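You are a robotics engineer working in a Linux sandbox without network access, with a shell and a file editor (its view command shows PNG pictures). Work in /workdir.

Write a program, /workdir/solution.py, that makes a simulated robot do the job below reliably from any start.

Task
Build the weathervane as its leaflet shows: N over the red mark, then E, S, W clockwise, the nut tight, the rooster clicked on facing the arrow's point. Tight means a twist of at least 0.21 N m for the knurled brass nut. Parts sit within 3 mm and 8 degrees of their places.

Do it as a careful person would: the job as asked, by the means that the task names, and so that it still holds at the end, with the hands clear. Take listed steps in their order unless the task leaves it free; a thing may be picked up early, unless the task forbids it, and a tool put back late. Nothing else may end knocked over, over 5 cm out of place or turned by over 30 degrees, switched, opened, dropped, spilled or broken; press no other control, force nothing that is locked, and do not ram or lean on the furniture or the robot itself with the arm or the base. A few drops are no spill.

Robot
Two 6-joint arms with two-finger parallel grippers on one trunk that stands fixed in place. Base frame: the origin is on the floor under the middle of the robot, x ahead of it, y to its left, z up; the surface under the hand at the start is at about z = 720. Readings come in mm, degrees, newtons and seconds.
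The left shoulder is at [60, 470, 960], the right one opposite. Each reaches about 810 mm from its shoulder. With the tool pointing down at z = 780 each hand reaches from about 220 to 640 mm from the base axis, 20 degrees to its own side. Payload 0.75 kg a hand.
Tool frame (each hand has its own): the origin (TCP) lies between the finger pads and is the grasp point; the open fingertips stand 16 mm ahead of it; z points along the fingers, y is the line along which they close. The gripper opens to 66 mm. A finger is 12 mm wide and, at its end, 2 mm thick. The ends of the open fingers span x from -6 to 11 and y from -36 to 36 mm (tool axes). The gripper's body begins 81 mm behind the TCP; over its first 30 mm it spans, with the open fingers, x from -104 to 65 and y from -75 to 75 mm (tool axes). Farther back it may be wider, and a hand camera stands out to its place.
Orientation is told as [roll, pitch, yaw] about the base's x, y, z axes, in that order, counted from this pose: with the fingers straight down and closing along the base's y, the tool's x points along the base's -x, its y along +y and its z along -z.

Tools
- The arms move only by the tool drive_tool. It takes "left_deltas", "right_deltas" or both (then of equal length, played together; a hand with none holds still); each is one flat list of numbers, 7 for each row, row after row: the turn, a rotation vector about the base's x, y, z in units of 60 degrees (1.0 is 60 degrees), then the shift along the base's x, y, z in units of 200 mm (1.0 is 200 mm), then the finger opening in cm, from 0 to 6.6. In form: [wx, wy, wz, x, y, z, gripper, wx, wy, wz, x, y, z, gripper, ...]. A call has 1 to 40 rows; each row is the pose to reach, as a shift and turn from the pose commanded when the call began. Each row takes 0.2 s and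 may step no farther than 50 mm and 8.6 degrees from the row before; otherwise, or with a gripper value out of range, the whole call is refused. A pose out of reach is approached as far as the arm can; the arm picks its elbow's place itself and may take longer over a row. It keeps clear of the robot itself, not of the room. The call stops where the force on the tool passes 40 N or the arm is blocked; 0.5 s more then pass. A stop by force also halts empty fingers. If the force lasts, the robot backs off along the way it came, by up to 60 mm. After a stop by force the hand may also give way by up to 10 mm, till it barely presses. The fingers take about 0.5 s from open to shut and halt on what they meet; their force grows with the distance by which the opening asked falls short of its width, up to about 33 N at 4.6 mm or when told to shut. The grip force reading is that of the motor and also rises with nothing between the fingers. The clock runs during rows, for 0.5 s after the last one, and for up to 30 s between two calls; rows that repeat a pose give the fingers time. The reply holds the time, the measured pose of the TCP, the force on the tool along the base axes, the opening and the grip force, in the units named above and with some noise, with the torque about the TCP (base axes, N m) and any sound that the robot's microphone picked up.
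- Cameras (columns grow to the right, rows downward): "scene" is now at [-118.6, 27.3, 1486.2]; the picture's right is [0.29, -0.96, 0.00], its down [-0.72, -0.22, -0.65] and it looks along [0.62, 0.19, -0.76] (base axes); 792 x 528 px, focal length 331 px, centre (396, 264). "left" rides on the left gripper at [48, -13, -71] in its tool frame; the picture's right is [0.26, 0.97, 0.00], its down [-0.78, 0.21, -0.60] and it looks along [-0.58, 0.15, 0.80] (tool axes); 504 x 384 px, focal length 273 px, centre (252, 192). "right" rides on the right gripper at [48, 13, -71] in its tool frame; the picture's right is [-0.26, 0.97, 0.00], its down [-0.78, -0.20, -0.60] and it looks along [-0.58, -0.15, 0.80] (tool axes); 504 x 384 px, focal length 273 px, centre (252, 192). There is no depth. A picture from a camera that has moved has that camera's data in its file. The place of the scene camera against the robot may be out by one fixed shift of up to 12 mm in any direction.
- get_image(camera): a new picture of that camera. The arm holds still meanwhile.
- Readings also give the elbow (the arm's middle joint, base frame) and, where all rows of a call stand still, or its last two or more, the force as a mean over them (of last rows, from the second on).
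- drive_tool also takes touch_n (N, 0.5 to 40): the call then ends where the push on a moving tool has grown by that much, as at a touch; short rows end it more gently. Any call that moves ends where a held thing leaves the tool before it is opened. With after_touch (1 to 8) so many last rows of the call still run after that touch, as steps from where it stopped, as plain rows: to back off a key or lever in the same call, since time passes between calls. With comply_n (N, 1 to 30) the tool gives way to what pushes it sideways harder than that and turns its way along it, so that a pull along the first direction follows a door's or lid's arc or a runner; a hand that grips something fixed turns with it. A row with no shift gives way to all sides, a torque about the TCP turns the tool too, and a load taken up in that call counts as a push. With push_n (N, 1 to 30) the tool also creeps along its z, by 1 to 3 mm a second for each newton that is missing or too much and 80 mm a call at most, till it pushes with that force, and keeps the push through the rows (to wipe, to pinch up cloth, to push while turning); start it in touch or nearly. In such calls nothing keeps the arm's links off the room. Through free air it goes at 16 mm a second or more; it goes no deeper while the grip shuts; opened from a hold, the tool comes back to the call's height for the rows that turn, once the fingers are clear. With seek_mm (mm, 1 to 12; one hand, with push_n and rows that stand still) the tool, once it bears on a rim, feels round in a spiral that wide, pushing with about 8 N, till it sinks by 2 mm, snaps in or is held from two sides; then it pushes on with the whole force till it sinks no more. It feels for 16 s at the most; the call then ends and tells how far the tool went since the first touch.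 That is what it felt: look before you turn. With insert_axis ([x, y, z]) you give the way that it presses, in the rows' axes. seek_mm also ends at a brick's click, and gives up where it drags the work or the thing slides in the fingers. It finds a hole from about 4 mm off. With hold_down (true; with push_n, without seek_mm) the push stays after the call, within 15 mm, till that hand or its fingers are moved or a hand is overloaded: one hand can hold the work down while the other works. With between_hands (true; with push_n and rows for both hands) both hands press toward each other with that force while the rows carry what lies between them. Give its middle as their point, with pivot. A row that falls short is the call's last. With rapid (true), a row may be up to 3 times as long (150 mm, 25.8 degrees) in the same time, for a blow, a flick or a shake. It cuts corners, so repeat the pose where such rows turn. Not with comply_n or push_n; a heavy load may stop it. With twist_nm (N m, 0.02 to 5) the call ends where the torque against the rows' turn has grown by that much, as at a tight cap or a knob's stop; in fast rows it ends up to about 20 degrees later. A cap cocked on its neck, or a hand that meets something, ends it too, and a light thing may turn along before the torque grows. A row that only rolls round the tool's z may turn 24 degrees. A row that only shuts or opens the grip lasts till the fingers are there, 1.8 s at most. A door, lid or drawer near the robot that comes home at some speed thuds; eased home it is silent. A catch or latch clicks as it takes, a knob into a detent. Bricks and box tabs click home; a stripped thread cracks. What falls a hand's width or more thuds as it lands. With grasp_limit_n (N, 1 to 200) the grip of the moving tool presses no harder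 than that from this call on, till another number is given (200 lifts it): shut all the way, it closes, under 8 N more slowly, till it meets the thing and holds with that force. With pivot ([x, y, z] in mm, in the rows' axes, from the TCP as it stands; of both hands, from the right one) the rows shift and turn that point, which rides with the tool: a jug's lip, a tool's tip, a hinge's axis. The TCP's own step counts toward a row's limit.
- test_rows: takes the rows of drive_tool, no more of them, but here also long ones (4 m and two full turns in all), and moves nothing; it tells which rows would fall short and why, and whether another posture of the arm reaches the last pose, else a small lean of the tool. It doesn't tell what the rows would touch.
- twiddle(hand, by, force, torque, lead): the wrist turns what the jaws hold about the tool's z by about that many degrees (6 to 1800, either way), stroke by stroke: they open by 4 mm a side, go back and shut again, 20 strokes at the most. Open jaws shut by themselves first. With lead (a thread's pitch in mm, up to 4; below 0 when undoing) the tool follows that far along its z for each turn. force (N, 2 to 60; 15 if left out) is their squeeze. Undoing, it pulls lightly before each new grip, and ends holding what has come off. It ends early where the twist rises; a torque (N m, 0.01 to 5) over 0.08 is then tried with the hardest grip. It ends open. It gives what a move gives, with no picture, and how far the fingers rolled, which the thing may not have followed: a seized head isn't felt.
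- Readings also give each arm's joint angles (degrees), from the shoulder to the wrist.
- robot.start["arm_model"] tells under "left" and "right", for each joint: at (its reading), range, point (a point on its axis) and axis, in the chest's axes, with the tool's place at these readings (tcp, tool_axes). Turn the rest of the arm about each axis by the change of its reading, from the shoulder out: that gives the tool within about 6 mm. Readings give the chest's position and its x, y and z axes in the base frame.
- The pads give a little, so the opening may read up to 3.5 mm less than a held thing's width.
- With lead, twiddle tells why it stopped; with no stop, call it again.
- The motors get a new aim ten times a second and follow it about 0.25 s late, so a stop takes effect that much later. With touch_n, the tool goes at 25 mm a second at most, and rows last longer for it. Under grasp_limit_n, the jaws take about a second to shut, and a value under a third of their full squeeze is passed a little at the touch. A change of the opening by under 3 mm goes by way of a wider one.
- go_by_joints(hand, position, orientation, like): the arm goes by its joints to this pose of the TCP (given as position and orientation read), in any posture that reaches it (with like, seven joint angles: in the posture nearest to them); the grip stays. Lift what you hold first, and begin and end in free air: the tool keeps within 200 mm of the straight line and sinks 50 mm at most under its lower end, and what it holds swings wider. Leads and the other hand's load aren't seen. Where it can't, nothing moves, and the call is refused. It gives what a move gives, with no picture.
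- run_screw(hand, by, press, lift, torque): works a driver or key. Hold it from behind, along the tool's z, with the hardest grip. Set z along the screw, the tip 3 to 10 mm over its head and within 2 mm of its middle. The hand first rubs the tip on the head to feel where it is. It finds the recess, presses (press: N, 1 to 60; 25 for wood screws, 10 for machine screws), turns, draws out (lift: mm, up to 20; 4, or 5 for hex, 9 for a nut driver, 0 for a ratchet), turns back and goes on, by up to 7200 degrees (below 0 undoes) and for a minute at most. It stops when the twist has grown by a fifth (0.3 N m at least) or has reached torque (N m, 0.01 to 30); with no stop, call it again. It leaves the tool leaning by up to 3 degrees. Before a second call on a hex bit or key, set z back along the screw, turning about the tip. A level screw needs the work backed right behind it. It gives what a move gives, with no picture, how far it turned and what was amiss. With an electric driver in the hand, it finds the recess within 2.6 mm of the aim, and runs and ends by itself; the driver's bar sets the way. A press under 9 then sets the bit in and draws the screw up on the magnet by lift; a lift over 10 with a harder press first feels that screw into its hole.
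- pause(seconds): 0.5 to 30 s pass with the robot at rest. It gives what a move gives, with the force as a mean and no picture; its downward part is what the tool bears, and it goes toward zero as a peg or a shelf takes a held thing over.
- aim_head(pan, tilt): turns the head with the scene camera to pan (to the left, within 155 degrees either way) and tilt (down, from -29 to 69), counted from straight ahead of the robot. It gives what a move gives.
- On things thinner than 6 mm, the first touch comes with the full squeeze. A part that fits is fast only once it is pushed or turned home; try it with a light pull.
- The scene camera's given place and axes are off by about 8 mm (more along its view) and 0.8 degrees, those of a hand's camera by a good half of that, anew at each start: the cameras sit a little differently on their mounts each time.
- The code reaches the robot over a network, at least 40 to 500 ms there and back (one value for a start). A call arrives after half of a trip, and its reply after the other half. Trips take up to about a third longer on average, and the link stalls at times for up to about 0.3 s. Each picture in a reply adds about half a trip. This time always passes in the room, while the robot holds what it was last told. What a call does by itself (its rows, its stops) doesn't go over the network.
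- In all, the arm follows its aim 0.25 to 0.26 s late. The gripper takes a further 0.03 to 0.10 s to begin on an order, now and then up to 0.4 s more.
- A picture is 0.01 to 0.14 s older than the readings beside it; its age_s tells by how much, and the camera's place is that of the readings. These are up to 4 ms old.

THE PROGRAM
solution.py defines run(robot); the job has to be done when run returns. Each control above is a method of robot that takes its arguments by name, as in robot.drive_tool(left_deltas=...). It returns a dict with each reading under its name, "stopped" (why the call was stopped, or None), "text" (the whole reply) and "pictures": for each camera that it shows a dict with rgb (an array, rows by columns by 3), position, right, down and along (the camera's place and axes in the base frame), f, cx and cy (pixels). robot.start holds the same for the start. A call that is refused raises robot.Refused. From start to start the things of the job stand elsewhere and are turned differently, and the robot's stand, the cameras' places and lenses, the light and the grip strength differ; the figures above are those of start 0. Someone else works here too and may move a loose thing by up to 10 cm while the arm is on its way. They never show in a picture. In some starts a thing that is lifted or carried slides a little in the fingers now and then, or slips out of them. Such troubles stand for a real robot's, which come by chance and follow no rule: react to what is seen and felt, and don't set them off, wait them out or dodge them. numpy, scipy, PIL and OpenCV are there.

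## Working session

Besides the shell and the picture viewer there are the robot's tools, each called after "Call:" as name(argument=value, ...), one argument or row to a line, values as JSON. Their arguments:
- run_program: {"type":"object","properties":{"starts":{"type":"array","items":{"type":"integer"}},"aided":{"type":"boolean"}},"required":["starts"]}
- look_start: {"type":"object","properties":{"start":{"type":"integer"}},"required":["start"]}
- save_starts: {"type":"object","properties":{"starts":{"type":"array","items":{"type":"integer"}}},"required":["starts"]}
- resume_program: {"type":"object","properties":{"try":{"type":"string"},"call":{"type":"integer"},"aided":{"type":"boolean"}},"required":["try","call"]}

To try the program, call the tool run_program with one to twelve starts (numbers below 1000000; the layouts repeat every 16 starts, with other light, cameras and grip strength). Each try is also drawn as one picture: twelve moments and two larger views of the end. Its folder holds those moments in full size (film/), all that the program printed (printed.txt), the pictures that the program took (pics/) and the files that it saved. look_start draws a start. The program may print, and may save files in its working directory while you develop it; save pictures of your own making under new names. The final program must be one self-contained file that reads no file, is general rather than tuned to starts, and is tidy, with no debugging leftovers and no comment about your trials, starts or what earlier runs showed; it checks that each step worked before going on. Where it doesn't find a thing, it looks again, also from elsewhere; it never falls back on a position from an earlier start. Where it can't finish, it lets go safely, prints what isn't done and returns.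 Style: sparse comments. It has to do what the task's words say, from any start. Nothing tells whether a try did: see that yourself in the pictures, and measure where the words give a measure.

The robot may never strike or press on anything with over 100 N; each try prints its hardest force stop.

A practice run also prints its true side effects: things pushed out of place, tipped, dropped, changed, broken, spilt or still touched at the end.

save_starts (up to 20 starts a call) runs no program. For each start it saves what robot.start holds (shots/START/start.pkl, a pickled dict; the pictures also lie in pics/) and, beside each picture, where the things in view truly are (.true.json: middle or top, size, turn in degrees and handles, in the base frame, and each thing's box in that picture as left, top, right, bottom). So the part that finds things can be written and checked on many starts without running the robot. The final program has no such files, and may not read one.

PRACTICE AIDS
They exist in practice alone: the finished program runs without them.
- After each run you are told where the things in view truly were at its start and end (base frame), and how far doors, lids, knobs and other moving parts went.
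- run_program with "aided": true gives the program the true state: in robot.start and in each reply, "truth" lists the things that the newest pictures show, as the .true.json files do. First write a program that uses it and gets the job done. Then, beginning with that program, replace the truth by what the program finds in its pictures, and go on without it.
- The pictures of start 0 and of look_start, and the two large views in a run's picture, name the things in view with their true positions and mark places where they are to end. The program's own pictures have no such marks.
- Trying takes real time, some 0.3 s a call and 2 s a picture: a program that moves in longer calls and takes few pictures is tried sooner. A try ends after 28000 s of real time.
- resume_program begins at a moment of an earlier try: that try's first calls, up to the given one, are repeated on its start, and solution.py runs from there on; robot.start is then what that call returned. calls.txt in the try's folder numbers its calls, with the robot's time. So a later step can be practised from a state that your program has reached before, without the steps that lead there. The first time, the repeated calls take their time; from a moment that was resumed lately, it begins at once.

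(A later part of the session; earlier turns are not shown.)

```bash
cd /workdir; cat dev/p8_*.py
```

```text
# ---------------------------------------------------------------- finding the parts

SEARCH = ("cross", "cupola", "roof", "rooster", "arrow", "large ball", "small ball", "nut")
REVERSIBLE = ("cupola", "large ball", "small ball")
DISTANT = ((2, 5), (2, 3), (1, 2), (1, 1.5))
CLOSE_UPS = ((-35, 60), (35, 55), (0, 80), (-10, 45), (60, 70), (-60, 70))
TOUR = (((0, 70), 40, 40, 240), ((-180, 100), 0, 70, 290), ((-170, -90), -40, 80, 290), ((0, 70), -50, 65, 230), ((140, 30), 0, 50, 330))
DIRECTIONS = np.array([apply(rz(137.508 * k) @ ry(math.degrees(math.acos(1 - (k + 0.5) / 150))), UP) for k in range(300)], np.float32)
RIM = np.concatenate([np.linspace(a, b, 8)[1:-1] for a, b in zip(rect(2, 2, 0), np.roll(rect(2, 2, 0), 1, 0))])
PAINT = {SHAPES["board"]: (RIM * (279, 149, 0), RIM * (261, 131, 0) + (0, 0, BOARD_TOP), 0.05),
         UNMARKED: (RIM * (85, 85, 0), RIM * (45, 45, 0) + (0, 0, 20), 0.03)}


@cache
def sketches(shape):
    """For each direction of sight, evenly spread points and tangents of the edges that show."""
    rows = []
    for direction in DIRECTIONS:
        i, contour = shape.outline(shape.middle + (250 + 2 * shape.radius) * direction)
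        length = np.cumsum(np.linalg.norm(np.cross(shape.along[i], direction), axis=1) * np.where(contour, 1, 0.6))
        i = i[np.searchsorted(length, (np.arange(120) + 0.5) / 120 * length[-1])]
        rows.append([shape.points[i], shape.along[i]])
    return np.array(rows, np.float32)


def rate(shape, poses, shots, reach, every=1):
    """How well the shape's edges agree with all the shots, for many poses at once."""
    sketch, total, seen = sketches(shape)[:, :, ::every], np.zeros(len(poses)), np.full(len(poses), 0.45)
    for shot in shots:
        view, local = shot.view, (inv(shot.camera) @ poses).astype(np.float32)
        middles = local[:, :3, :3] @ shape.middle.astype(np.float32) + local[:, :3, 3]
        k = np.flatnonzero((middles[:, 2] > 60) & view.holds(view.project(middles), -0.7 * shape.radius))
        turns = local[k, :3, :3]
        lines = sketch[((middles[k, None] @ turns)[:, 0] @ DIRECTIONS.T).argmin(1)]
        (x, y, z), (dx, dy, dz) = (turns[:, None] @ lines.swapaxes(2, 3)).transpose(1, 2, 0, 3)
        depth = np.maximum(z + local[k, 2, 3:], 1)
        x, y = (x + local[k, 0, 3:]) / depth, (y + local[k, 1, 3:]) / depth
        bins = (np.arctan2(dx - x * dz, y * dz - dy) * (BINS / np.pi) + (BINS + 0.5)).astype(np.int32) % BINS
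        u, v = (np.clip(c * view.f + float(middle + 0.5), 0, size - 1).astype(np.int32)
                for c, middle, size in zip((x, y), view.centre, view.size.tolist()))
        pixels = v * view.size[0] + u
        free, weight = shot.free.take(pixels), np.minimum(shot.range / middles[k, 2], 1.2) ** 2
        total[k] += weight * (view.response(reach).take(bins * shot.free.size + pixels) * free).mean(1) / 120
        seen[k] += weight * free.mean(1)
    return total / seen + paint(shape, poses, shots)


def leaders(poses, values, count, distance, angle):
    """The indices of the best poses that differ from each other."""
    values, picks = values.copy(), []
    for _ in range(count):
        picks.append(values.argmax())
        best = poses[picks[-1]]
        near = np.linalg.norm(poses[:, :3, 3] - best[:3, 3], axis=1) < distance
        values[near & ((poses[:, :3, :3] * best[:3, :3]).sum((1, 2)) >= 1 + 2 * math.cos(angle * DEG) - 1e-6)] = -9
    return picks


def climb(shape, poses, shots, stages, tilts=0):
    """Moves each pose about at random to where it agrees best; stages are (reach, mm). Tilts may vary where told."""
    rng = np.random.default_rng(0)
    freedom = np.ones((len(poses), 1, 6))
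    freedom[:, 0, 2:5] = np.reshape(tilts, (-1, 1))
    freedom[..., 3:] *= 1.5 / shape.radius
    for reach, size in stages:
        steps = rng.normal(size=(80, 6)) * np.linspace(0, 1.3 * size, 80)[:, None] * freedom
        cloud = np.repeat(poses[:, None], 80, 1)
        cloud[..., :3, :3] = Rotation.from_rotvec(steps[..., 3:].reshape(-1, 3)).as_matrix().reshape(-1, 80, 3, 3) @ cloud[..., :3, :3]
        cloud[..., :3, 3] += steps[..., :3] + (poses[:, None, :3, :3] - cloud[..., :3, :3]) @ shape.middle
        values = rate(shape, cloud.reshape(-1, 4, 4), shots, reach, 2 if reach > 2 else 1).reshape(len(poses), -1)
        poses = cloud[np.arange(len(poses)), values.argmax(1)]
    return poses, values.max(1)


def sweep(shape, spots, rests, shots, reach, count=24):
    """The best few of all the poses that have one of the attitudes on one of the spots."""
    found = []
    for rest in rests:
        poses = np.repeat(rest[None], len(spots), 0)
        poses[:, :3, 3] += spots
        poses = poses[np.argsort(-rate(shape, poses, shots, reach, 9))[:100 + len(poses) // 10]]
        values = rate(shape, poses, shots, reach, 2)
        found += [(poses[k], values[k]) for k in leaders(poses, values, max(4, count // len(rests)), 14, 180)]
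    poses, values = map(np.array, zip(*found))
    return poses[leaders(poses, values, count, 14, 20)]


def grid(xs, ys, step, z):
    return np.array([(x, y, z) for x in np.arange(*xs, step) for y in np.arange(*ys, step)], float)


def redness(shot, poses, points):
    """How much redder than green the shot is at the points of each pose; NaN where it can't tell."""
    local = inv(shot.camera) @ poses
    pixels = shot.view.project(points @ local[:, :3, :3].swapaxes(1, 2) + local[:, None, :3, 3])
    u, v = np.moveaxis(np.clip(pixels.round(), 0, shot.view.size - 1).astype(int), -1, 0)
    red, green, _ = np.moveaxis(shot.view.rgb[v, u] + 10.0, -1, 0)
    return np.where(shot.free[v, u], (red - green) / (red + green), np.nan)


def paint(shape, poses, shots):
    """How well the colours agree: a grey board on a reddish table, a green base on the board."""
    if shape not in PAINT:
        return 0
    redder, greener, most = PAINT[shape]
    steps = [np.nan_to_num(redness(shot, poses, redder) - redness(shot, poses, greener)) for shot in shots]
    return 0.4 * np.clip(np.array(steps) / most, -1, 1).mean((0, 2))


class Shot:
    """A picture (of a hand, or else of the head) with the arms' postures at the time."""

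    def __init__(self, rig, arm=None):
        self.arm, self.range = arm, 280.0 if arm else 1000.0
        self.view = rig.snap(arm) if arm else View(rig.robot.get_image(camera="scene")["pictures"]["scene"])
        self.postures = [(other.q, other.opening) for other in rig.arms]
        self.settle(rig)

    def settle(self, rig, parts=True):
        """Notes where the camera was by all that is known now, and which pixels show nothing known."""
        self.camera = self.arm.camera.pose() if self.arm else self.view.told
        self.covers = rig.covers(self.camera)
        self.free = np.zeros(self.view.size[::-1], np.uint8)
        self.free[3:-3, 3:-3] = 1
        self.hide(TRUNK_PLATE.solids, np.eye(4))
        for shape, pose in (solid for arm in rig.arms for solid in arm.solids()):
            self.hide(shape.solids, pose)
        self.open = cv2.erode(self.free, np.ones((21, 21), np.uint8))
        for part in rig.known() * parts:
            self.hide(part.shape.solids[part.name == "board":], part.pose())

    def shows(self, points):
        """Which of the points lie near enough and clear of the hands."""
        local = apply(inv(self.camera), points)
        u, v = np.clip(self.view.project(local).round(), 0, self.view.size - 1).astype(int).T
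        return (local[:, 2] > 60) & (np.linalg.norm(local, axis=1) < 480) & (self.open[v, u] > 0)

    def hide(self, solids, pose):
        for solid in solids:
            corners = apply(inv(self.camera) @ pose, solid.reshape(-1, 3))
            ahead, behind = corners[corners[:, 2] > 10], corners[corners[:, 2] <= 10]
            cuts = [a + (b - a) * (a[2] - 10) / (a[2] - b[2]) for a in ahead for b in behind]
            if len(ahead):
                hull = cv2.convexHull(self.view.project(np.array([*ahead, *cuts])).round().astype(np.int32))
                cv2.fillConvexPoly(self.free, hull, 0)
                cv2.polylines(self.free, [hull], True, 0, 4)


class Finder:
    def __init__(self, rig):
        self.rig, self.parts, self.shots = rig, rig.parts, []
        self.board, self.base = rig.parts["board"], rig.parts["base"]
        self.head, self.closer = None, cycle(CLOSE_UPS)

    def stand_on_board(self, part):
        local = inv(self.board.pose()) @ part.pose()
        self.rig.belief.expect(self.board, part, shift(*local[:2, 3], BOARD_TOP) @ rz(heading(local)), spread(50, 0.2, 0.1, 50))

    def visit(self, arm, target, bearing, dip, distance):
        """Takes a picture of a point from a direction that is counted from the arm's own."""
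        x, y, _ = target - arm.origin[:3, 3]
        wanted = apply(rz(math.degrees(math.atan2(y, x)) + bearing * arm.sign) @ ry(dip), (1, 0, 0))
        with suppress(Trouble):
            self.rig.park(self.rig.other(arm))
        if self.rig.face(arm, target[None], (distance, distance + 50, distance + 100), lambda sights: 12 * (1 - sights @ wanted), but=[self.base]):
            self.shots.append(Shot(self.rig, arm))

    def nearer_arm(self, point):
        return min(self.rig.arms, key=lambda arm: np.linalg.norm(point - arm.origin[:3, 3]))

    def inspect(self, point, distance=210):
        for _ in range(2):
            self.visit(self.nearer_arm(point), point, *next(self.closer), distance)

    def tour(self):
        for arm in self.rig.arms:
            for (x, y), *direction in TOUR:
                self.visit(arm, apply(self.board.pose(), (x * arm.sign, y, 30)), *direction)

    def fill_gaps(self):
        """Looks at the places that fewer than two shots show."""
        spots = self.spots(step=30, margin=-25) + (0, 0, 10)
        spots = spots[spots[:, 0] > TRUNK_PLATE.high[0] + 50]
        near = np.linalg.norm(spots[:, None] - spots, axis=2) < 100
        tries = np.zeros(len(spots))
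        for _ in range(5):
            seen = np.sum([shot.shows(spots) for shot in self.shots], 0)
            gaps = near @ (np.maximum(2 - seen, 0) * (tries < 2))
            if gaps.max() > 7:
                spot = spots[gaps.argmax()]
                self.visit(self.nearer_arm(spot), spot, *next(self.closer), 290)
                tries += near[gaps.argmax()]

    def replay(self, shots):
        """Yields the shots, each time with the arms set as they stood then."""
        now = [(arm.q, arm.opening) for arm in self.rig.arms]
        for shot in [*shots, None]:
            for arm, (q, opening) in zip(self.rig.arms, shot.postures if shot else now):
                arm.joints.read(q)
                arm.tool.fade(0.0, FLEX)
                arm.tool.local, arm.opening = np.eye(4), opening
            if shot:
                yield shot

    def refresh(self):
        for shot in self.replay(self.shots):
            shot.settle(self.rig)

    def refine(self, part, least=SURE):
        for shot in self.replay(self.shots):
            self.rig.fit(shot.arm.camera, shot.view, part, least, 0.3)

    def overview(self, spots):
        """The head's picture, and the poses in it that look most like the base with its stack."""
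        for arm in self.rig.arms:
            self.rig.park(arm)
        shot = Shot(self.rig)
        shot.settle(self.rig, False)
        return shot, sweep(assembly(self.rig.stack()), spots, [rz(yaw) for yaw in range(0, 90, 7)], [shot], 2)

    def spot_base(self):
        for pan, tilt in ((0, 52), (25, 55), (-20, 55), (10, 62)):
            shot, poses = self.overview(grid((250, 700), (-300, 400), 7, TABLE + BOARD_TOP))
            poses, values = climb(UNMARKED, poses, [shot], DISTANT)
            if values.max() > 0.5:
                return shot, poses[values.argmax()]
            self.rig.call("aim_head", pan=pan, tilt=tilt)
        raise Trouble("the base is nowhere to be seen")

    def find_board(self, shots, middle, reach, yaws):
        """Finds the board, which lies under the base with its long side toward the robot."""
        base = self.base.pose()
        spots = grid((-reach, reach), (-reach, reach), min(9, reach / 8), base[2, 3] - BOARD_TOP) + (*middle[:2], 0)
        poses = sweep(self.board.shape, spots, [rz(yaw) for yaw in yaws], shots, 4, 40)
        poses, values = climb(self.board.shape, poses, shots, ((4, 5), (4, 3), (2, 2), (2, 1)))
        self.board.set(self.base, inv(base) @ poses[values.argmax()], spread(3, 0.3, 0.2, 0.8))
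        self.board.attach(None)

    def surest_first(self, shots, fit):
        """Takes in the best fits first, as they guide the others; returns the shots that gave one."""
        left = list(shots)
        for least, share in ((0.7, 0.7), (0.66, 0.6), (0.62, 0.5), (0.56, 0.3)):
            for shot in self.replay(left):
                found = fit(shot.arm.camera, shot.view, least=least, share=share)
                if found and found.score > least:
                    left.remove(shot)
        return [shot for shot in shots if shot not in left]

    def calibrate(self, shots):
        """Learns the errors of arms and cameras from the fingers and the base."""
        for shot in self.replay(shots):
            self.rig.fit_fingers(shot.arm, shot.view)
        return self.surest_first(shots, partial(self.rig.fit, part=self.base, shape=UNMARKED))

    def relocate(self):
        """Fits the base and the board anew in the shots, as either may have slid."""
        self.base.loosen(spread(4, 0, 0, 5))
        self.board.loosen(spread(5, 0, 0, 1.2))
        self.surest_first(self.shots, self.rig.fit_vane)
        self.refine(self.base, 0.5)
        for shot in self.replay(self.shots):
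            self.rig.fit(shot.arm.camera, shot.view, self.board, 0.5, doubt=spread(12, 0, 0, 3))
        if not self.rig.stack():
            self.find_mark()
        self.refresh()

    def glance(self):
        """Looks from both hands where the base and the board now are."""
        self.shots = []
        for arm in self.rig.arms:
            self.visit(arm, apply(self.base.pose(), (0, 0, 20)), 0, 60, 330)
        self.relocate()
        self.shots = []

    def find_mark(self):
        """Turns the base's model by quarters so that its mark lies where the shots show red."""
        self.base.known = False
        self.refresh()
        poses = np.array([self.base.pose() @ rz(turn) for turn in QUARTERS])
        red = np.array([redness(shot, poses, rect(14, 5, 20, 0, -39)).mean(1) for shot in self.shots])
        red = np.nansum(red - red.mean(1, keepdims=True), 0)
        self.base.set(self.board, inv(self.board.pose()) @ poses[red.argmax()], spread(1, 0.2, 0.1, 0.5))
        self.base.attach(None)

    def overhang(self, points):
        """How far points lie outside the board's edge."""
        return (np.abs(apply(inv(self.board.pose()), points)[..., :2]) - (270, 140)).max(-1)

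    def spots(self, step=6, margin=0, ramp=18):
        """Points on the board, on the base's slab and on the table around them."""
        spots = apply(self.board.pose(), grid((-330 - margin, 345 + margin), (-190 - margin, 280 + margin), step, 0))
        spots[:, 2] += np.interp(self.overhang(spots), (0, ramp), (BOARD_TOP, 0))
        spots[:, 2] += 20 * (np.abs(apply(inv(self.base.pose()), spots)[:, :2]).max(1) < 57)
        return spots

    def judge(self, part, pose, shots=None):
        """The share of the part's edges that the shots show if it stands about so, and their length."""
        found = length = 0.0
        for shot in shots or self.shots:
            covers = [cover for cover in shot.covers if cover[0] is not part.shape]
            fit = measure(shot.view, part.shape, inv(shot.camera) @ pose, spread(0.8, 0.8, 1, 1.5), covers)
            if fit:
                found, length = found + fit.score * fit.trace.length, length + fit.trace.length
        return found / (length + 120), length

    def perches(self, name):
        """Poses in which a part stands in a holder, or on its seat or on the way down to it."""
        poses = list(holder_poses(self.board.pose())) * (name in LETTERS)
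        if name in ORDER and all(self.parts[other].built for other in needs(name)):
            turns = range(0, 360, 6) if name in ("arrow", "rooster") else (0,) if SYMMETRY.get(name) is ROUND else range(0, 360, 15)
            goal = seat(name, self.rig.scene())
            poses += [raised(goal, height) @ rz(turn) for height in np.arange(0, gates(name)[0] + 2, 3) for turn in turns]
        return np.array(poses)

    def sharpen(self, part, poses, tilts):
        """The poses, each moved to where it agrees best, with their scores; none may lie within another part."""
        poses, _ = climb(part.shape, poses, self.shots, ((2, 3), (2, 2), (2, 1.4), (2, 1), (1, 0.7)), tilts)
        others = [self.parts[name] for name in ORDER if self.parts[name].known and not self.parts[name].built]

        def taken(pose):
            return any(other.shape.contains(apply(inv(other.pose()) @ pose, part.shape.middles), 2).mean() > 0.3 for other in others)

        return [(0.0 if taken(pose) else self.judge(part, pose)[0], pose) for pose in poses]

    def candidates(self, part, spots, tumbled):
        """The likeliest poses of a part that stands, or else has tumbled, on one of the spots."""
        shape, shots, perches = part.shape, self.shots, self.perches(part.name)
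        round_ = SYMMETRY.get(part.name) is ROUND
        rests = attitudes(part.name, TUMBLES[part.name] if tumbled else (0,), min(30 if round_ else 15, 700 / shape.radius))
        poses = sweep(shape, spots, rests, shots, 4, 20) if tumbled or part.name not in LETTERS else np.zeros((0, 4, 4))
        tilts = tumbled | part.lost | (np.abs(self.overhang(poses[:, :3, 3])) < shape.radius)
        if len(perches) and not tumbled:
            poses = np.r_[poses, perches[leaders(perches, rate(shape, perches, shots, 2, 2), 4, 5, 20)]]
            tilts = np.r_[tilts, [0.4] * 4]
        poses, values = climb(shape, poses, shots, ((4, 4), (4, 3), (2, 3), (2, 2)), tilts)
        picks = leaders(poses, values, 7, 8, 40 if round_ else 15)
        return self.sharpen(part, poses[picks], np.maximum(tilts[picks], 0.15))

    def levelled(self, part, pose):
        """If the part rests about flat on the board or the table: its exact pose there and its doubt, else None."""
        middle, local = apply(pose, part.shape.middle), inv(self.board.pose()) @ pose
        over = self.overhang(middle)
        for tilt in (0, 90, -90) if part.name in LETTERS else (0,):
            flat = rz(heading(local @ rx(-tilt))) @ rx(tilt)
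            flat[:2, 3] = (apply(local, part.shape.middle) - apply(flat, part.shape.middle))[:2]
            flat[2, 3] = BOARD_TOP * (over < 0) - apply(flat, part.shape.corners)[:, 2].min()
            distance, angle = apart(flat @ frame(part.shape.middle), local @ frame(part.shape.middle))
            if angle < 6 + 3 * bool(tilt) and distance < 4 and not -4 < over < part.shape.radius:
                return flat, adjoint(rx(-tilt)) @ spread(2, 0.4, 0.4, 3) @ adjoint(rx(-tilt)).T
        return None

    def accept(self, part, pose):
        """Takes a find for true; what lies on the board slides with it."""
        if part.name in REVERSIBLE and pose[2, 2] < 0:
            pose = pose @ shift(0, 0, part.shape.high[2]) @ rx(180)
        flat = self.levelled(part, pose)
        part.set(*(self.board, *flat) if flat else (None, pose, spread(2, 2, 3, 3)))
        part.attach(self.board if self.overhang(pose[:3, 3]) < 0 and pose[2, 3] < TABLE + 60 else None)
        self.refine(part)
        self.refresh()

    def find(self, part, rounds):
        """Searches the shots for a part, a lost one first near its last place, and takes close-ups of doubtful finds."""
        last, found, inspected = part.pose(), [], []

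        def merit(find):
            score, pose = find
            distance, angle = apart(pose, last) if part.lost else (0, 0)
            return score - 0.04 * (lean(pose) > 30) - 0.06 * (distance > 300) + 0.04 * (part.lost and distance < 15 and angle < 30)

        if part.lost and last[2, 3] > TABLE + 100 and np.linalg.norm((last - self.base.pose())[:2, 3]) < 90:
            inspected.append(apply(last, part.shape.middle))
            self.inspect(inspected[0])
        for k in range(rounds):
            if k == 1 and part.lost:
                self.fill_gaps()
            found = self.sharpen(part, np.array([pose for _, pose in found[:5]]), 0.6) if found else []
            for tumbled in (False, True):
                if max(map(merit, found), default=0) < (0.55 if k else CLEAR):
                    spots = self.spots(ramp=4 if tumbled else 18)
                    near = np.linalg.norm(spots[:, :2] - last[:2, 3], axis=1) < 150
                    found += self.candidates(part, spots[near] if part.lost and k < 3 and near.any() else spots, tumbled)
            found.sort(key=merit, reverse=True)
            middles = [apply(pose, part.shape.middle) for _, pose in found]
            fresh = [middle for middle in middles if all(np.linalg.norm(middle - other) > 30 for other in inspected)]
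            score, pose = found[0]
            looked = not fresh or fresh[0] is not middles[0]
            plain = part.name not in LETTERS and self.levelled(part, pose)
            if max(score, merit(found[0])) > (0.52 if looked else CLEAR if plain else 0.68) and merit(found[0]) > 0.47:
                return self.accept(part, pose)
            if k < rounds - 1:
                inspected.append(fresh[0] if fresh and k % 3 != 2 else middles[0])
                self.inspect(inspected[-1])

    def find_all(self, parts):
        """The plain finds come first, so that they can't be taken for the doubtful ones."""
        for rounds, part in product((1, 7)[len(parts) == 1:], parts):
            if not part.known:
                self.find(part, rounds)

    def read_letters(self, shots):
        """Assigns letters to the holders as the shots show them; they are likelier to face the robot."""
        letters, poses = [self.parts[name] for name in LETTERS], holder_poses(np.eye(4))
        for letter in letters:
            letter.known = False
        self.refresh()
        scores = np.array([[self.judge(letter, self.board.pose() @ pose, shots)[0] for pose in poses] for letter in letters])
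        scores = scores.reshape(4, 4, 2) + (0.02, 0)
        for i, k in zip(*linear_sum_assignment(-scores.max(2))):
            if scores[i, k].max() > 0.36:
                letters[i].set(self.board, poses[2 * k + scores[i, k].argmax()], spread(0.8, 0.3, 1.5, 2))
        self.refresh()

    def find_letters(self):
        """Reads the letters in the holders from the front."""
        middle, count = apply(self.board.pose(), (*np.mean(HOLDERS, 0), 42)), len(self.shots)
        arm = self.nearer_arm(middle)
        x, y, _ = middle - arm.origin[:3, 3]
        front = wrap(heading(self.board.pose()) + 90 - math.degrees(math.atan2(y, x))) * arm.sign
        for aside, turn in ((-35, 15), (35, -15), (0, 0)):
            self.visit(arm, middle + aside * self.board.pose()[:3, 0], front + turn, 40, 180)
        self.read_letters(self.shots[count:] or self.shots)
        for name in LETTERS:
            if self.parts[name].known:
                self.refine(self.parts[name])

    def missing(self):
        return [self.parts[name] for name in (*SEARCH, *LETTERS) if not self.parts[name].known]

    def find_block(self):
        """A block behind the board, if it is there, has to be kept clear of."""
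        spots = self.spots()
        score, pose = max(self.candidates(self.parts["block"], spots[self.overhang(spots) > 30], False), key=lambda found: found[0])
        if score > 0.54:
            self.accept(self.parts["block"], pose)

    def survey(self):
        """Finds everything for the first time, and calibrates the arms on the way."""
        rig = self.rig
        for arm in rig.arms:
            arm.anchor()
            arm.swing([arm.home])
        overview, first = self.spot_base()
        self.base.set(None, first, spread(12, 0.3, 0.2, 3))
        overview.settle(rig)
        self.find_board([overview], first[:3, 3], 220, np.arange(-165, -14, 2.5))
        rig.searching = True
        for arm in rig.arms:
            self.visit(arm, apply(first, (0, 0, 20)), 0, 55, 300)
        shots, self.board.known = self.calibrate(self.shots), False
        self.refresh()
        overview.camera = self.base.pose() @ inv(first) @ overview.camera
        self.find_board([overview, *shots], self.base.pose()[:3, 3], 220, np.arange(-165, -14, 2.5))
        self.tour()
        self.calibrate([shot for shot in self.shots if shot not in shots])
        board, self.board.known, self.base.known = self.board.pose(), False, False
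        self.refresh()
        self.find_board(self.shots, board[:3, 3], 40, heading(board) + np.arange(-3, 3.1, 1))
        self.find_mark()
        self.refine(self.board)
        self.refine(self.base)
        self.head = self.base.pose() @ inv(first @ rz(90 * round(wrap(heading(self.base.pose()) - heading(first)) / 90)))
        self.refresh()
        self.fill_gaps()
        self.find_block()
        self.read_letters(self.shots)
        self.find_all([self.parts[name] for name in SEARCH])
        rig.searching = bool(self.missing())
        self.find_letters()
        self.shots = []

    def follow_base(self):
        """Checks by the head's picture whether the base has been moved."""
        before = self.base.pose()
        (x, y, z), reach = (inv(self.head) @ before)[:3, 3], 120 if self.rig.stack() else 210
        shot, poses = self.overview(grid((x - reach, x + reach + 1), (y - reach, y + reach + 1), 6, z))
        poses, values = climb(assembly(self.rig.stack()), np.r_[poses, [inv(self.head) @ before]], [shot], DISTANT)
        best = self.head @ poses[values.argmax()]
        if values.max() > values[-1] + 0.1:
            turn = wrap(heading(best) - heading(before), 90)
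            self.base.put(None, frame((*best[:2, 3], before[2, 3]), before[:3, :3]) @ rz(turn), spread(7, 0.3, 0.2, 3))

    def absent(self, part, least):
        """Whether the shots show the part's place well enough, and too few of its edges there."""
        score, length = self.judge(part, part.pose())
        return length > 60 and score < least * length / (length + 120)

    def take_stock(self):
        """Looks over everything anew; parts that aren't where they were are searched for."""
        self.rig.searching, self.shots = True, []
        self.follow_base()
        self.tour()
        self.relocate()
        for part in [self.parts[name] for name in ORDER]:
            if part.known and not (part.built and part.name in STACK) and self.absent(part, 0.36 if part.built else 0.44):
                part.lose()
        self.refresh()
        self.find_all(self.missing())
        for part in self.missing():
            raise Trouble("the %s is nowhere to be seen" % part.name)
        self.rig.searching, self.shots = False, []
```

```bash
cd /workdir; cat dev/p9_*.py
```

```text
# ---------------------------------------------------------------- the job

# twists as read, with about 0.07 N m of the wrist's friction in them
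TIGHT, FIRM = 0.3, 0.34
STROKE, PITCH = 140.0, 1.0
JOLT, WANDER, SWING = spread(0.7, 0.7, 1.0, 1.0), spread(4, 0, 0, 7), spread(0.7, 0.3, 2.5, 12)
UNDER = np.array([(0, 0, 3), (0, 0, 0), (0, 0, -5), (0, 0, -12)])


class Builder:
    def __init__(self, robot):
        self.rig = Rig(robot)
        self.parts, self.finder = self.rig.parts, Finder(self.rig)
        self.base = self.parts["base"]
        self.tight = self.clicked = self.unsure = False
        self.tightenings = self.pointings = 0

    def host(self, name):
        return self.parts["cross" if name in LETTERS else "arrow" if name == "rooster" else "base"]

    def confirm(self, arm, part):
        """Looks at a part and its neighbours, and gives up those that don't stand where they should."""
        view, middle = self.rig.snap(arm), part.pose()[:3, 3]
        fit = self.rig.fit(arm.camera, view, part, doubt=spread(5, 2, 3, 6))
        gone = [part] if fit and fit.score < SURE and fit.trace.share > 0.25 else []
        for other in [self.parts[name] for name in ORDER]:
            if other is not part and not other.built and np.linalg.norm(other.pose()[:3, 3] - middle) < 150:
                fit = self.rig.fit(arm.camera, view, other, 0.55, 0.8)
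                gone += [other] if fit and fit.score < 0.22 else []
        for other in gone:
            other.lose()
        if gone:
            raise Trouble("the %s isn't where it was" % gone[0].name)

    def take(self, part, plan):
        rig, arm = self.rig, plan.arm

        def tool(back):
            return backed(part.pose() @ plan.grip, back)

        part.tried.append((arm, tool(0)))
        rig.park(rig.other(arm))
        arm.asked = plan.opening
        rig.travel(arm, arm.solve(tool(45)))
        self.confirm(arm, part)
        arm.slide(tool(14))
        arm.settle(tool(14), PAD, 1.2, 2.5, 3)
        arm.slide(tool(0), step=5)
        arm.settle(tool(0), PAD, 0.8, 0.9, 4)
        if apart(arm.tool.pose(), tool(0))[0] < 5.5:
            if part.name in LETTERS and lean(part.pose()) > 70:
                arm.slide(raised(tool(0), -2.5), step=1, free=False)
            arm.grip(0)
        if not -5 < arm.opening - plan.width < 2.5 or arm.opening < 1:
            self.back_off(arm, plan.opening)
            part.loosen(spread(3, 1, 3, 5))
            raise Trouble("the fingers didn't get the %s" % part.name)
        part.attach(arm.tool)
        part.loosen(spread(1, 0.7, 2, 3))
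        arm.held, arm.gripped, arm.plan = part, arm.opening, plan

    def back_off(self, arm, opening):
        arm.grip(opening)
        tool = arm.tool.pose()
        if not arm.slide(backed(tool, 45), step=12):
            arm.slide(raised(tool, 30), step=12)

    def let_go(self, plan, parent):
        arm, part = plan.arm, plan.arm.held
        arm.relax()
        part.attach(parent)
        arm.held = None
        part.loosen(spread(0.8, 1.5, 1.2, 3))
        self.back_off(arm, plan.opening)

    def shove(self, part, goal):
        """Slides or turns a part without lifting it, with a new grip wherever the arm runs out of room."""
        for _ in range(4):
            scene = self.rig.scene()
            distance, angle = apart(scene[part.name], goal)[0], abs(wrap(heading(goal) - heading(scene[part.name])))
            if distance < 12 and angle < (7 if part is self.base else 4):
                return
            if part is self.base and not can_haul(scene["base"], goal):
                raise Trouble("the base didn't follow the hand")
            plans = (shoving(self.rig, part.name, scene, pose) for pose in blend(scene[part.name], goal, 4)[::-1])
            plan = next(filter(None, plans), None)
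            if plan is None:
                raise Trouble("no grip to move the %s with" % part.name)
            arm, aim, parent = plan.arm, plan.goal, part.parent
            self.take(part, plan)
            before, ease = part.pose(), 8 if part is self.base else 0
            for _ in range(4):
                arm.slide(*(raised(pose, ease) @ inv(part.local) for pose in haul(before, aim)), step=12, free=False)
                miss, turn = (plan.goal - part.pose())[:2, 3], wrap(heading(plan.goal) - heading(part.pose()))
                if np.hypot(*miss) < 5 and abs(turn) < 2:
                    break
                before, aim = aim, shift(*0.8 * miss, 0) @ aim @ rz(0.8 * turn)
            slipped = abs(arm.opening - arm.gripped) > 1
            self.let_go(plan, parent)
            if slipped:
                raise Trouble("the %s turned in the fingers" % part.name)
            if part is self.base:
                self.finder.stand_on_board(part)
                self.finder.glance()
            else:
                self.confirm(arm, part)

    def watch(self, worker, part, host, target, way):
        """Brings the other hand's camera to look across the direction that is known least."""
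        pose, covariance = self.rig.belief.predict(host, part)
        doubt = (host.pose() @ pose)[:3, :2] @ np.linalg.eigh(covariance[:2, :2])[1][:, 1]
        observer = self.rig.other(worker)
        there = self.rig.face(observer, target + UNDER, (170, 220, 280, 350), lambda s: 4 * (s @ doubt) ** 2 + 3 * s[:, 2] ** 2,
                              but=[host, part], others=[None, *way])
        return [observer, worker] if there else [worker]

    def play(self, part):
        """How a held part may have slid between the pads or turned about them."""
        pads = adjoint(inv(part.local) @ shift(*PAD))
        return pads @ np.diag(np.array([4, 0.5, 5, 2 * DEG, 9 * DEG, 2 * DEG]) ** 2) @ pads.T

    def compare(self, arms, part, host):
        """Measures the part against its host from each hand: the best scores of both, and the correction."""
        rig, best = self.rig, {part: 0, host: 0}
        views, before = [rig.snap(arm) for arm in arms], inv(host.pose()) @ part.pose()
        doubt = self.play(part) if any(arm.held is part for arm in rig.arms) else spread(2, 5, 4, 6)
        for arm, view in zip(arms, views):
            rig.fit_vane(arm.camera, view, doubt=WANDER)
        for arm, view in zip(arms, views):
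            fits = [(host, rig.fit(arm.camera, view, host, 0.48, doubt=SWING if host.name == "arrow" else None)),
                    (part, rig.fit(arm.camera, view, part, doubt=doubt))]
            if host is self.base:
                fits.append((host, rig.fit(arm.camera, view, host, 0.48, shape=ROD)))
            for thing, fit in fits:
                best[thing] = max(best[thing], fit.score if fit else 0)
        return best[part], best[host], np.linalg.norm((inv(host.pose()) @ part.pose() - before)[:2, 3])

    def line_up(self, arm, watchers, host, goal):
        """Holds the part at the goal (in the host's frame), looking and correcting until both agree."""
        part = arm.held
        for k in range(5):
            part.loosen(0.1 * JOLT)
            *scores, change = self.compare(watchers, part, host)
            seen = scores[0] > 0.45, scores[1] > 0.5
            if k and all(seen) and change < 0.8:
                return
            part.loosen(0 if seen[0] else spread(3, 3, 5, 5))
            (self.base if host.name == "cross" else host).loosen(0 if seen[1] else spread(3, 0, 0, 5))
            if all(seen):
                arm.slide(host.pose() @ raised(goal, 2) @ inv(part.local), step=5)
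                arm.settle(host.pose() @ goal @ inv(part.local), part.local[:3, 3], 0.7, 4, 3)
        if not all(seen):
            raise Trouble("the %s can't be lined up" % part.name)

    def check_grip(self, plan, turns=(0,)):
        """Makes sure that the hand can bring the part to its goal, or to a turn of it, the way it now holds it."""
        arm, part = plan.arm, plan.arm.held
        distance, angle = apart(inv(part.local), plan.grip)
        rise = gates(part.name)[0] + 12 - (NUT_LOOSE - STACK["nut"]) * (part.name == "nut")
        if distance > 4 or angle > 6 or np.isnan(arm.solve(raised(plan.goal, rise) @ inv(part.local))).any():
            plan.goal = adapted(self.rig, plan, rise, turns)
            if plan.goal is None:
                raise Trouble("the %s has shifted too far in the fingers" % part.name)

    def thread(self, arm, host, goal, heights):
        """Lowers the held part through each gate to the goal; tells whether it came to bear there."""
        part = arm.held

        def at(height):
            return host.pose() @ raised(goal, height) @ inv(part.local)

        def over():
            return (inv(host.pose()) @ part.pose() - goal)[2, 3]

        for gate in heights:
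            if over() > gate - 3:
                arm.slide(at(gate + 4), step=4, free=False)
                arm.settle(at(gate + 3.5), part.local[:3, 3], 0.4, 3, 3)
                arm.slide(at(gate - 7), step=2, free=False)
            if over() > gate - 3:
                arm.press(4, seek_mm=3)
                self.base.loosen(spread(1.5, 0, 0, 1.5))
            if over() > gate - 3:
                return False
        for depth in (3, 7):
            arm.slide(at(-depth), step=6 if over() > 15 else 2, free=False)
            if over() < 1.5 and part.name not in LETTERS:
                return True
        return abs(over()) < 4.5

    def insert(self, plan, host, heights):
        """Carries the held part over its seat, threads it on and lets go; tells whether it shows there."""
        rig, arm, part = self.rig, plan.arm, plan.arm.held
        goal = inv(host.pose()) @ plan.goal

        def at(height):
            return host.pose() @ raised(goal, height) @ inv(part.local)

        hovers = arm.solve([at(heights[0] + room) for room in (20, 16, 12)])
        rig.travel(arm, hovers[np.isfinite(hovers[:, 0]).argmax()])
        part.loosen(JOLT)
        self.compare([arm], part, host)
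        way = [q for q in arm.solve([at(h) for h in np.linspace(0, heights[0], 3)]) if q[0] > LOW[0]]
        watchers = self.watch(arm, part, host, apply(plan.goal, (0, 0, heights[0])), way)
        for _ in range(3):
            self.line_up(arm, watchers, host, raised(goal, heights[0] + 8))
            if host.name != "board":
                self.check_grip(plan)
            rig.heard = ""
            if self.thread(arm, host, goal, heights) and (part.name != "rooster" or self.click(arm)):
                self.let_go(plan, host)
                part.put(host, goal, spread(0.7, 0.6, 3, 6) if part.name == "arrow" else spread(0.5, 0.5, 1, 3))
                return self.compare(watchers, part, host)[0] > 0.36
            arm.slide(raised(arm.tool.pose(), (at(heights[0] + 12) - arm.tool.pose())[2, 3]), step=4)
            part.loosen(4 * JOLT)
            host.loosen(spread(1, 0.1, 0.1, 2))
        raise Trouble("the %s doesn't go on" % part.name)

    def click(self, arm):
        for force in (6, 12, 18):
            if not self.rig.heard:
                arm.press(force)
        self.clicked = bool(self.rig.heard)
        return self.clicked

    def set_down(self, plan):
        arm, part = plan.arm, plan.arm.held
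        if part.name in LETTERS and lean(plan.goal) < 25:
            self.insert(plan, self.parts["board"], [TAB])
            return
        self.rig.travel(arm, arm.solve(raised(plan.goal, 30) @ inv(part.local)))
        part.loosen(JOLT)
        self.compare([arm], part, self.parts["board"])
        arm.slide(raised(plan.goal, 8) @ inv(part.local), step=5)
        arm.settle(raised(plan.goal, 6) @ inv(part.local), part.local[:3, 3], 2, 3, 2)
        arm.slide(raised(plan.goal, -3) @ inv(part.local), step=2, free=False)
        self.let_go(plan, self.parts["board"])
        self.confirm(arm, part)

    def lift(self, part, plan):
        """Takes a part and raises it clear of whatever it stands on or in."""
        x, y, z = (inv(self.base.pose()) @ part.pose())[:3, 3]
        self.take(part, plan)
        self.clicked &= part.name != "rooster"
        plan.arm.slide(raised(plan.arm.tool.pose(), max(30, ROD_TOP + 20 - z) if np.hypot(x, y) < 10 else 30), step=6)
        self.rig.fit(plan.arm.camera, self.rig.snap(plan.arm), part, doubt=self.play(part))

    def relay(self, name, site, flat=False):
        """Sets a part where it is easier to take; tells whether there was a way."""
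        plan = staging(self.rig, name, self.rig.scene(), site, flat)
        if plan:
            self.lift(self.parts[name], plan)
            self.set_down(plan)
        return bool(plan)

    def access(self, name):
        """A plan to mount a part, for which it or its neighbour may first have to be set elsewhere."""
        for k in range(5):
            plan, site = mounting(self.rig, name, self.rig.scene()), self.base.pose()
            if plan and (k or plan.cost < 12 or name in LETTERS):
                return plan
            if not (self.relay(name, site) or plan or self.relay(name, site, flat=True)):
                other = obstacle(self.rig, name, self.rig.scene())
                if not (other and self.relay(other, site)):
                    break
        raise Trouble("no grip brings the %s to its place" % name)

    def offset(self, name):
        """How far a part is from its seat: sideways and up (mm), and in its turn (degrees)."""
        scene = self.rig.scene()
        goals = alike(name, seat(name, scene))
        x, y, z = (inv(goals[0]) @ scene[name])[:3, 3]
        free = name == "arrow" or SYMMETRY.get(name) is ROUND
        return np.hypot(x, y), z, lean(scene[name]) if free else min(apart(goal, scene[name])[1] for goal in goals)

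    def seated(self, name):
        """A part that is in at all slides home by its weight, so only a plain miss counts."""
        aside, over, turn = self.offset(name)
        most = 7 if name in LETTERS else 4.5 + (NUT_LOOSE - STACK["nut"]) * (name == "nut")
        return aside < 7 and -7 < over < most and turn < 15 and (self.clicked or name != "rooster")

    def mount(self, name):
        part, host = self.parts[name], self.host(name)
        if not self.seated(name):
            plan = self.access(name)
            rest = (NUT_LOOSE - STACK["nut"]) * (name == "nut")
            plan.goal = raised(plan.goal, rest)
            self.lift(part, plan)
            self.check_grip(plan, range(0, 360, 5) if name == "arrow" else SYMMETRY.get(name, (0,)))
            if not self.insert(plan, host, [gate - rest for gate in gates(name)]) or not self.seated(name):
                part.lose()
                raise Trouble("the %s doesn't sit right" % name)
        if name in ("nut", "arrow", "rooster"):
            part.attach(host)
        else:
            goal = min(alike(name, seat(name, self.rig.scene())), key=lambda goal: apart(goal, part.pose())[1])
            part.put(host, inv(host.pose()) @ goal, spread(0.5, 0.2, 0.3, 1.5))
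        part.built = True

    def mount_letter(self):
        names = [name for name in LETTERS if not self.parts[name].built]
        self.mount(easiest_letter(self.rig, names, self.rig.scene())[1])

    def tighten(self):
        """Turns the nut down in strokes of the wrist, with the tool upright over the rod."""
        rig, base, nut = self.rig, self.base, self.parts["nut"]
        height = np.clip((inv(base.pose()) @ nut.pose())[2, 3], STACK["nut"], NUT_LOOSE)

        def posture(arm, over):
            q = arm.solve([over_nut(base.pose(), height + over, turn) for turn in ROUND])
            return np.r_[q[np.nan_to_num(np.abs(q[:, 5] + STROKE), nan=999).argmin(), :5], -STROKE]

        def look(arms):
            nut.put(base, shift(0, 0, height), spread(0.3, 0.7, 0.3, 15))
            base.loosen(spread(1, 0, 0, 1.5))
            self.compare(arms, nut, base)

        arm = min(rig.arms, key=lambda arm: strain(posture(arm, 22)))
        rig.park(rig.other(arm))
        arm.asked = 42
        rig.travel(arm, posture(arm, 22))
        look([arm])
        watchers = self.watch(arm, nut, base, apply(nut.pose(), (0, 0, 7)), [posture(arm, 0)])
        arm.slide(arm.frames(posture(arm, 12))[6], step=5)
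        twists = []
        for _ in range(20):
            look(watchers)
            if np.abs(posture(arm, 0) - arm.q).max() > 4:
                arm.swing([posture(arm, 2)])
            tool = arm.frames(posture(arm, 0))[6]
            arm.settle(tool, (0, 0, PAD[2]), 0.5, 1.2, 5)
            if apart(arm.tool.pose(), tool)[0] < 4:
                arm.grip(0)
            if not 22.5 < arm.opening < 30:
                self.back_off(arm, 42)
                raise Trouble("the fingers didn't get the nut")
            turned, twist = self.stroke(arm)
            arm.relax()
            arm.grip(42)
            height = max(STACK["nut"], height - turned / 360 * PITCH)
            twists += [twist] if twist > 0.2 else []
            if twist > FIRM or len(twists) == 3:
                break
            arm.swing([np.r_[arm.q[:5], -STROKE]])
        arm.slide(raised(arm.tool.pose(), 22))
        look(watchers)
        self.tight = max(twists, default=0) > TIGHT and self.offset("nut")[1] < 3.5
        self.tightenings += 1
        nut.put(base, place("nut") if self.tight else shift(0, 0, height), spread(0.3, 0.7, 0.3, 15))
        if not self.tight:
            raise Trouble("the nut isn't tight")

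    def stroke(self, arm):
        """One turn of the wrist; where the twist rises, it goes on in small steps. Gives the turn and the twist read."""
        start, readings, twist = arm.q[5], [0.0], 0.0
        for _ in range(3):
            arm.follow([np.r_[arm.q[:5], roll] for roll in [*np.arange(arm.q[5] + 7, STROKE, 7), STROKE]], free=False, twist_nm=0.2)
            if "force" not in arm.stopped:
                break
        if "torque" in arm.stopped:
            posture = arm.q
            for roll in np.arange(posture[5] + 4, min(posture[5] + 35, HIGH[5]), 2.5):
                arm.follow([np.r_[posture[:5], roll]], free=False, hold=3)
                readings.append(arm.reply[arm.side + "_moment"][2])
                twist = max(twist, np.mean(readings[-2:]))
                if twist > FIRM + 0.02:
                    break
        return arm.q[5] - start, twist

    def prepare(self):
        """Slides the base to where the arms can work on it, after moving what would be in the way."""
        site, relays = choose_site(self.rig, self.rig.scene())
        for name in relays:
            if not self.relay(name, site) and in_the_way(self.rig.scene(), site, name):
                raise Trouble("the %s stays in the base's way" % name)
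        self.shove(self.base, site)

    def point_arrow(self):
        self.pointings += 1
        self.shove(self.parts["arrow"], seat("arrow", self.rig.scene()))

    def unload(self, arm):
        """Puts down whatever the hand holds; what is only being shoved is let go."""
        part = arm.held
        try:
            plan = None if part is self.base or part.built else putting_down(self.rig, arm, self.rig.scene())
            if plan:
                self.set_down(plan)
        finally:
            if arm.held:
                if not (part is self.base or part.built):
                    self.lower(arm)
                self.let_go(arm.plan, self.host(part.name) if part.built else None)

    def lower(self, arm):
        """The last resort: lowers the held part over a free spot, whichever way up it is."""
        part, scene = arm.held, self.rig.scene()
        poses, costs = free_poses("cupola" if part.shape.radius < 50 else "roof", without(scene, part.name), scene["base"])
        corners = apply(part.pose(), part.shape.corners)
        tools = np.repeat(arm.tool.pose()[None], len(poses), 0)
        tools[:, :3, 3] += poses[:, :3, 3] - (*corners[:, :2].mean(0), corners[:, 2].min())
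        costs = costs + awkward(arm, tools)
        if costs.min(initial=np.inf) < np.inf:
            with suppress(Trouble):
                self.rig.travel(arm, arm.solve(raised(tools[costs.argmin()], 30)))
                arm.slide(tools[costs.argmin()], step=4)

    def clear_hands(self):
        """Empties the hands and draws them back, upward first, as things may not be where they were."""
        for arm in self.rig.arms:
            with suppress(Trouble):
                if arm.held:
                    self.unload(arm)
                elif arm.asked == 0:
                    self.back_off(arm, arm.opening + 13)
        self.rig.searching = True
        for arm in self.rig.arms:
            try:
                self.rig.park(arm)
            except Trouble:
                self.rig.searching = False
                with suppress(Trouble):
                    self.back_off(arm, min(OPEN, arm.opening + 10))
                    self.rig.park(arm)

    def attempt(self, step, tries=5):
        """Does a step; after any trouble, empties the hands, looks over everything and tries again."""
        for k in range(tries):
            try:
                if self.unsure or self.finder.missing():
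                    self.clear_hands()
                    self.finder.take_stock()
                    self.unsure = False
                return step()
            except Exception as trouble:
                self.unsure = True
                print("Setback:", trouble)
                if k == tries - 1:
                    raise

    def review(self):
        """Looks at the finished vane from both sides, and takes back what doesn't sit right."""
        finder = self.finder
        for arm, (height, bearing) in product(self.rig.arms, ((230, -30), (170, 30))):
            finder.visit(arm, apply(self.base.pose(), (0, 0, height)), bearing, 30, 240)
        finder.relocate()
        self.parts["arrow"].loosen(0.2 * SWING)
        for name in ["cross", *LETTERS, "arrow", "rooster"]:
            finder.refine(self.parts[name], 0.5)
        finder.refresh()
        for name in ["rooster", "arrow", *LETTERS]:
            if finder.absent(self.parts[name], 0.33):
                self.parts[name].lose()
        finder.shots = []

    def remaining(self):
        """What is still to do, in its order: words for it, and the step (None where there is no more to try)."""
        steps = [("the %s isn't on" % name, partial(self.mount, name)) for name in STACK if not self.parts[name].built]
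        steps += [("the nut isn't known to be tight", self.tighten if self.tightenings < 2 else None)] * (not self.tight)
        steps += [("the %s isn't in its slot" % name, self.mount_letter) for name in LETTERS if not self.parts[name].built]
        if not self.parts["arrow"].built:
            steps += [("the arrow isn't on", partial(self.mount, "arrow"))]
        elif abs(wrap(heading(self.parts["arrow"].pose()) - heading(self.base.pose()))) > 5.5:
            steps += [("the arrow doesn't point west", self.point_arrow if self.pointings < 4 else None)]
        return steps + [("the rooster isn't on", partial(self.mount, "rooster"))] * (not self.parts["rooster"].built)

    def pending(self):
        return [step for _, step in self.remaining() if step]

    def next_step(self):
        for step in self.pending()[:1]:
            step()

    def steps(self):
        yield self.finder.survey
        yield self.prepare_if_possible
        for _ in range(3):
            for _ in range(25):
                if self.pending():
                    yield partial(self.attempt, self.next_step)
            yield partial(self.attempt, self.review)
            if not self.pending():
                break

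    def prepare_if_possible(self):
        with suppress(Exception):
            self.attempt(self.prepare, tries=4)
```

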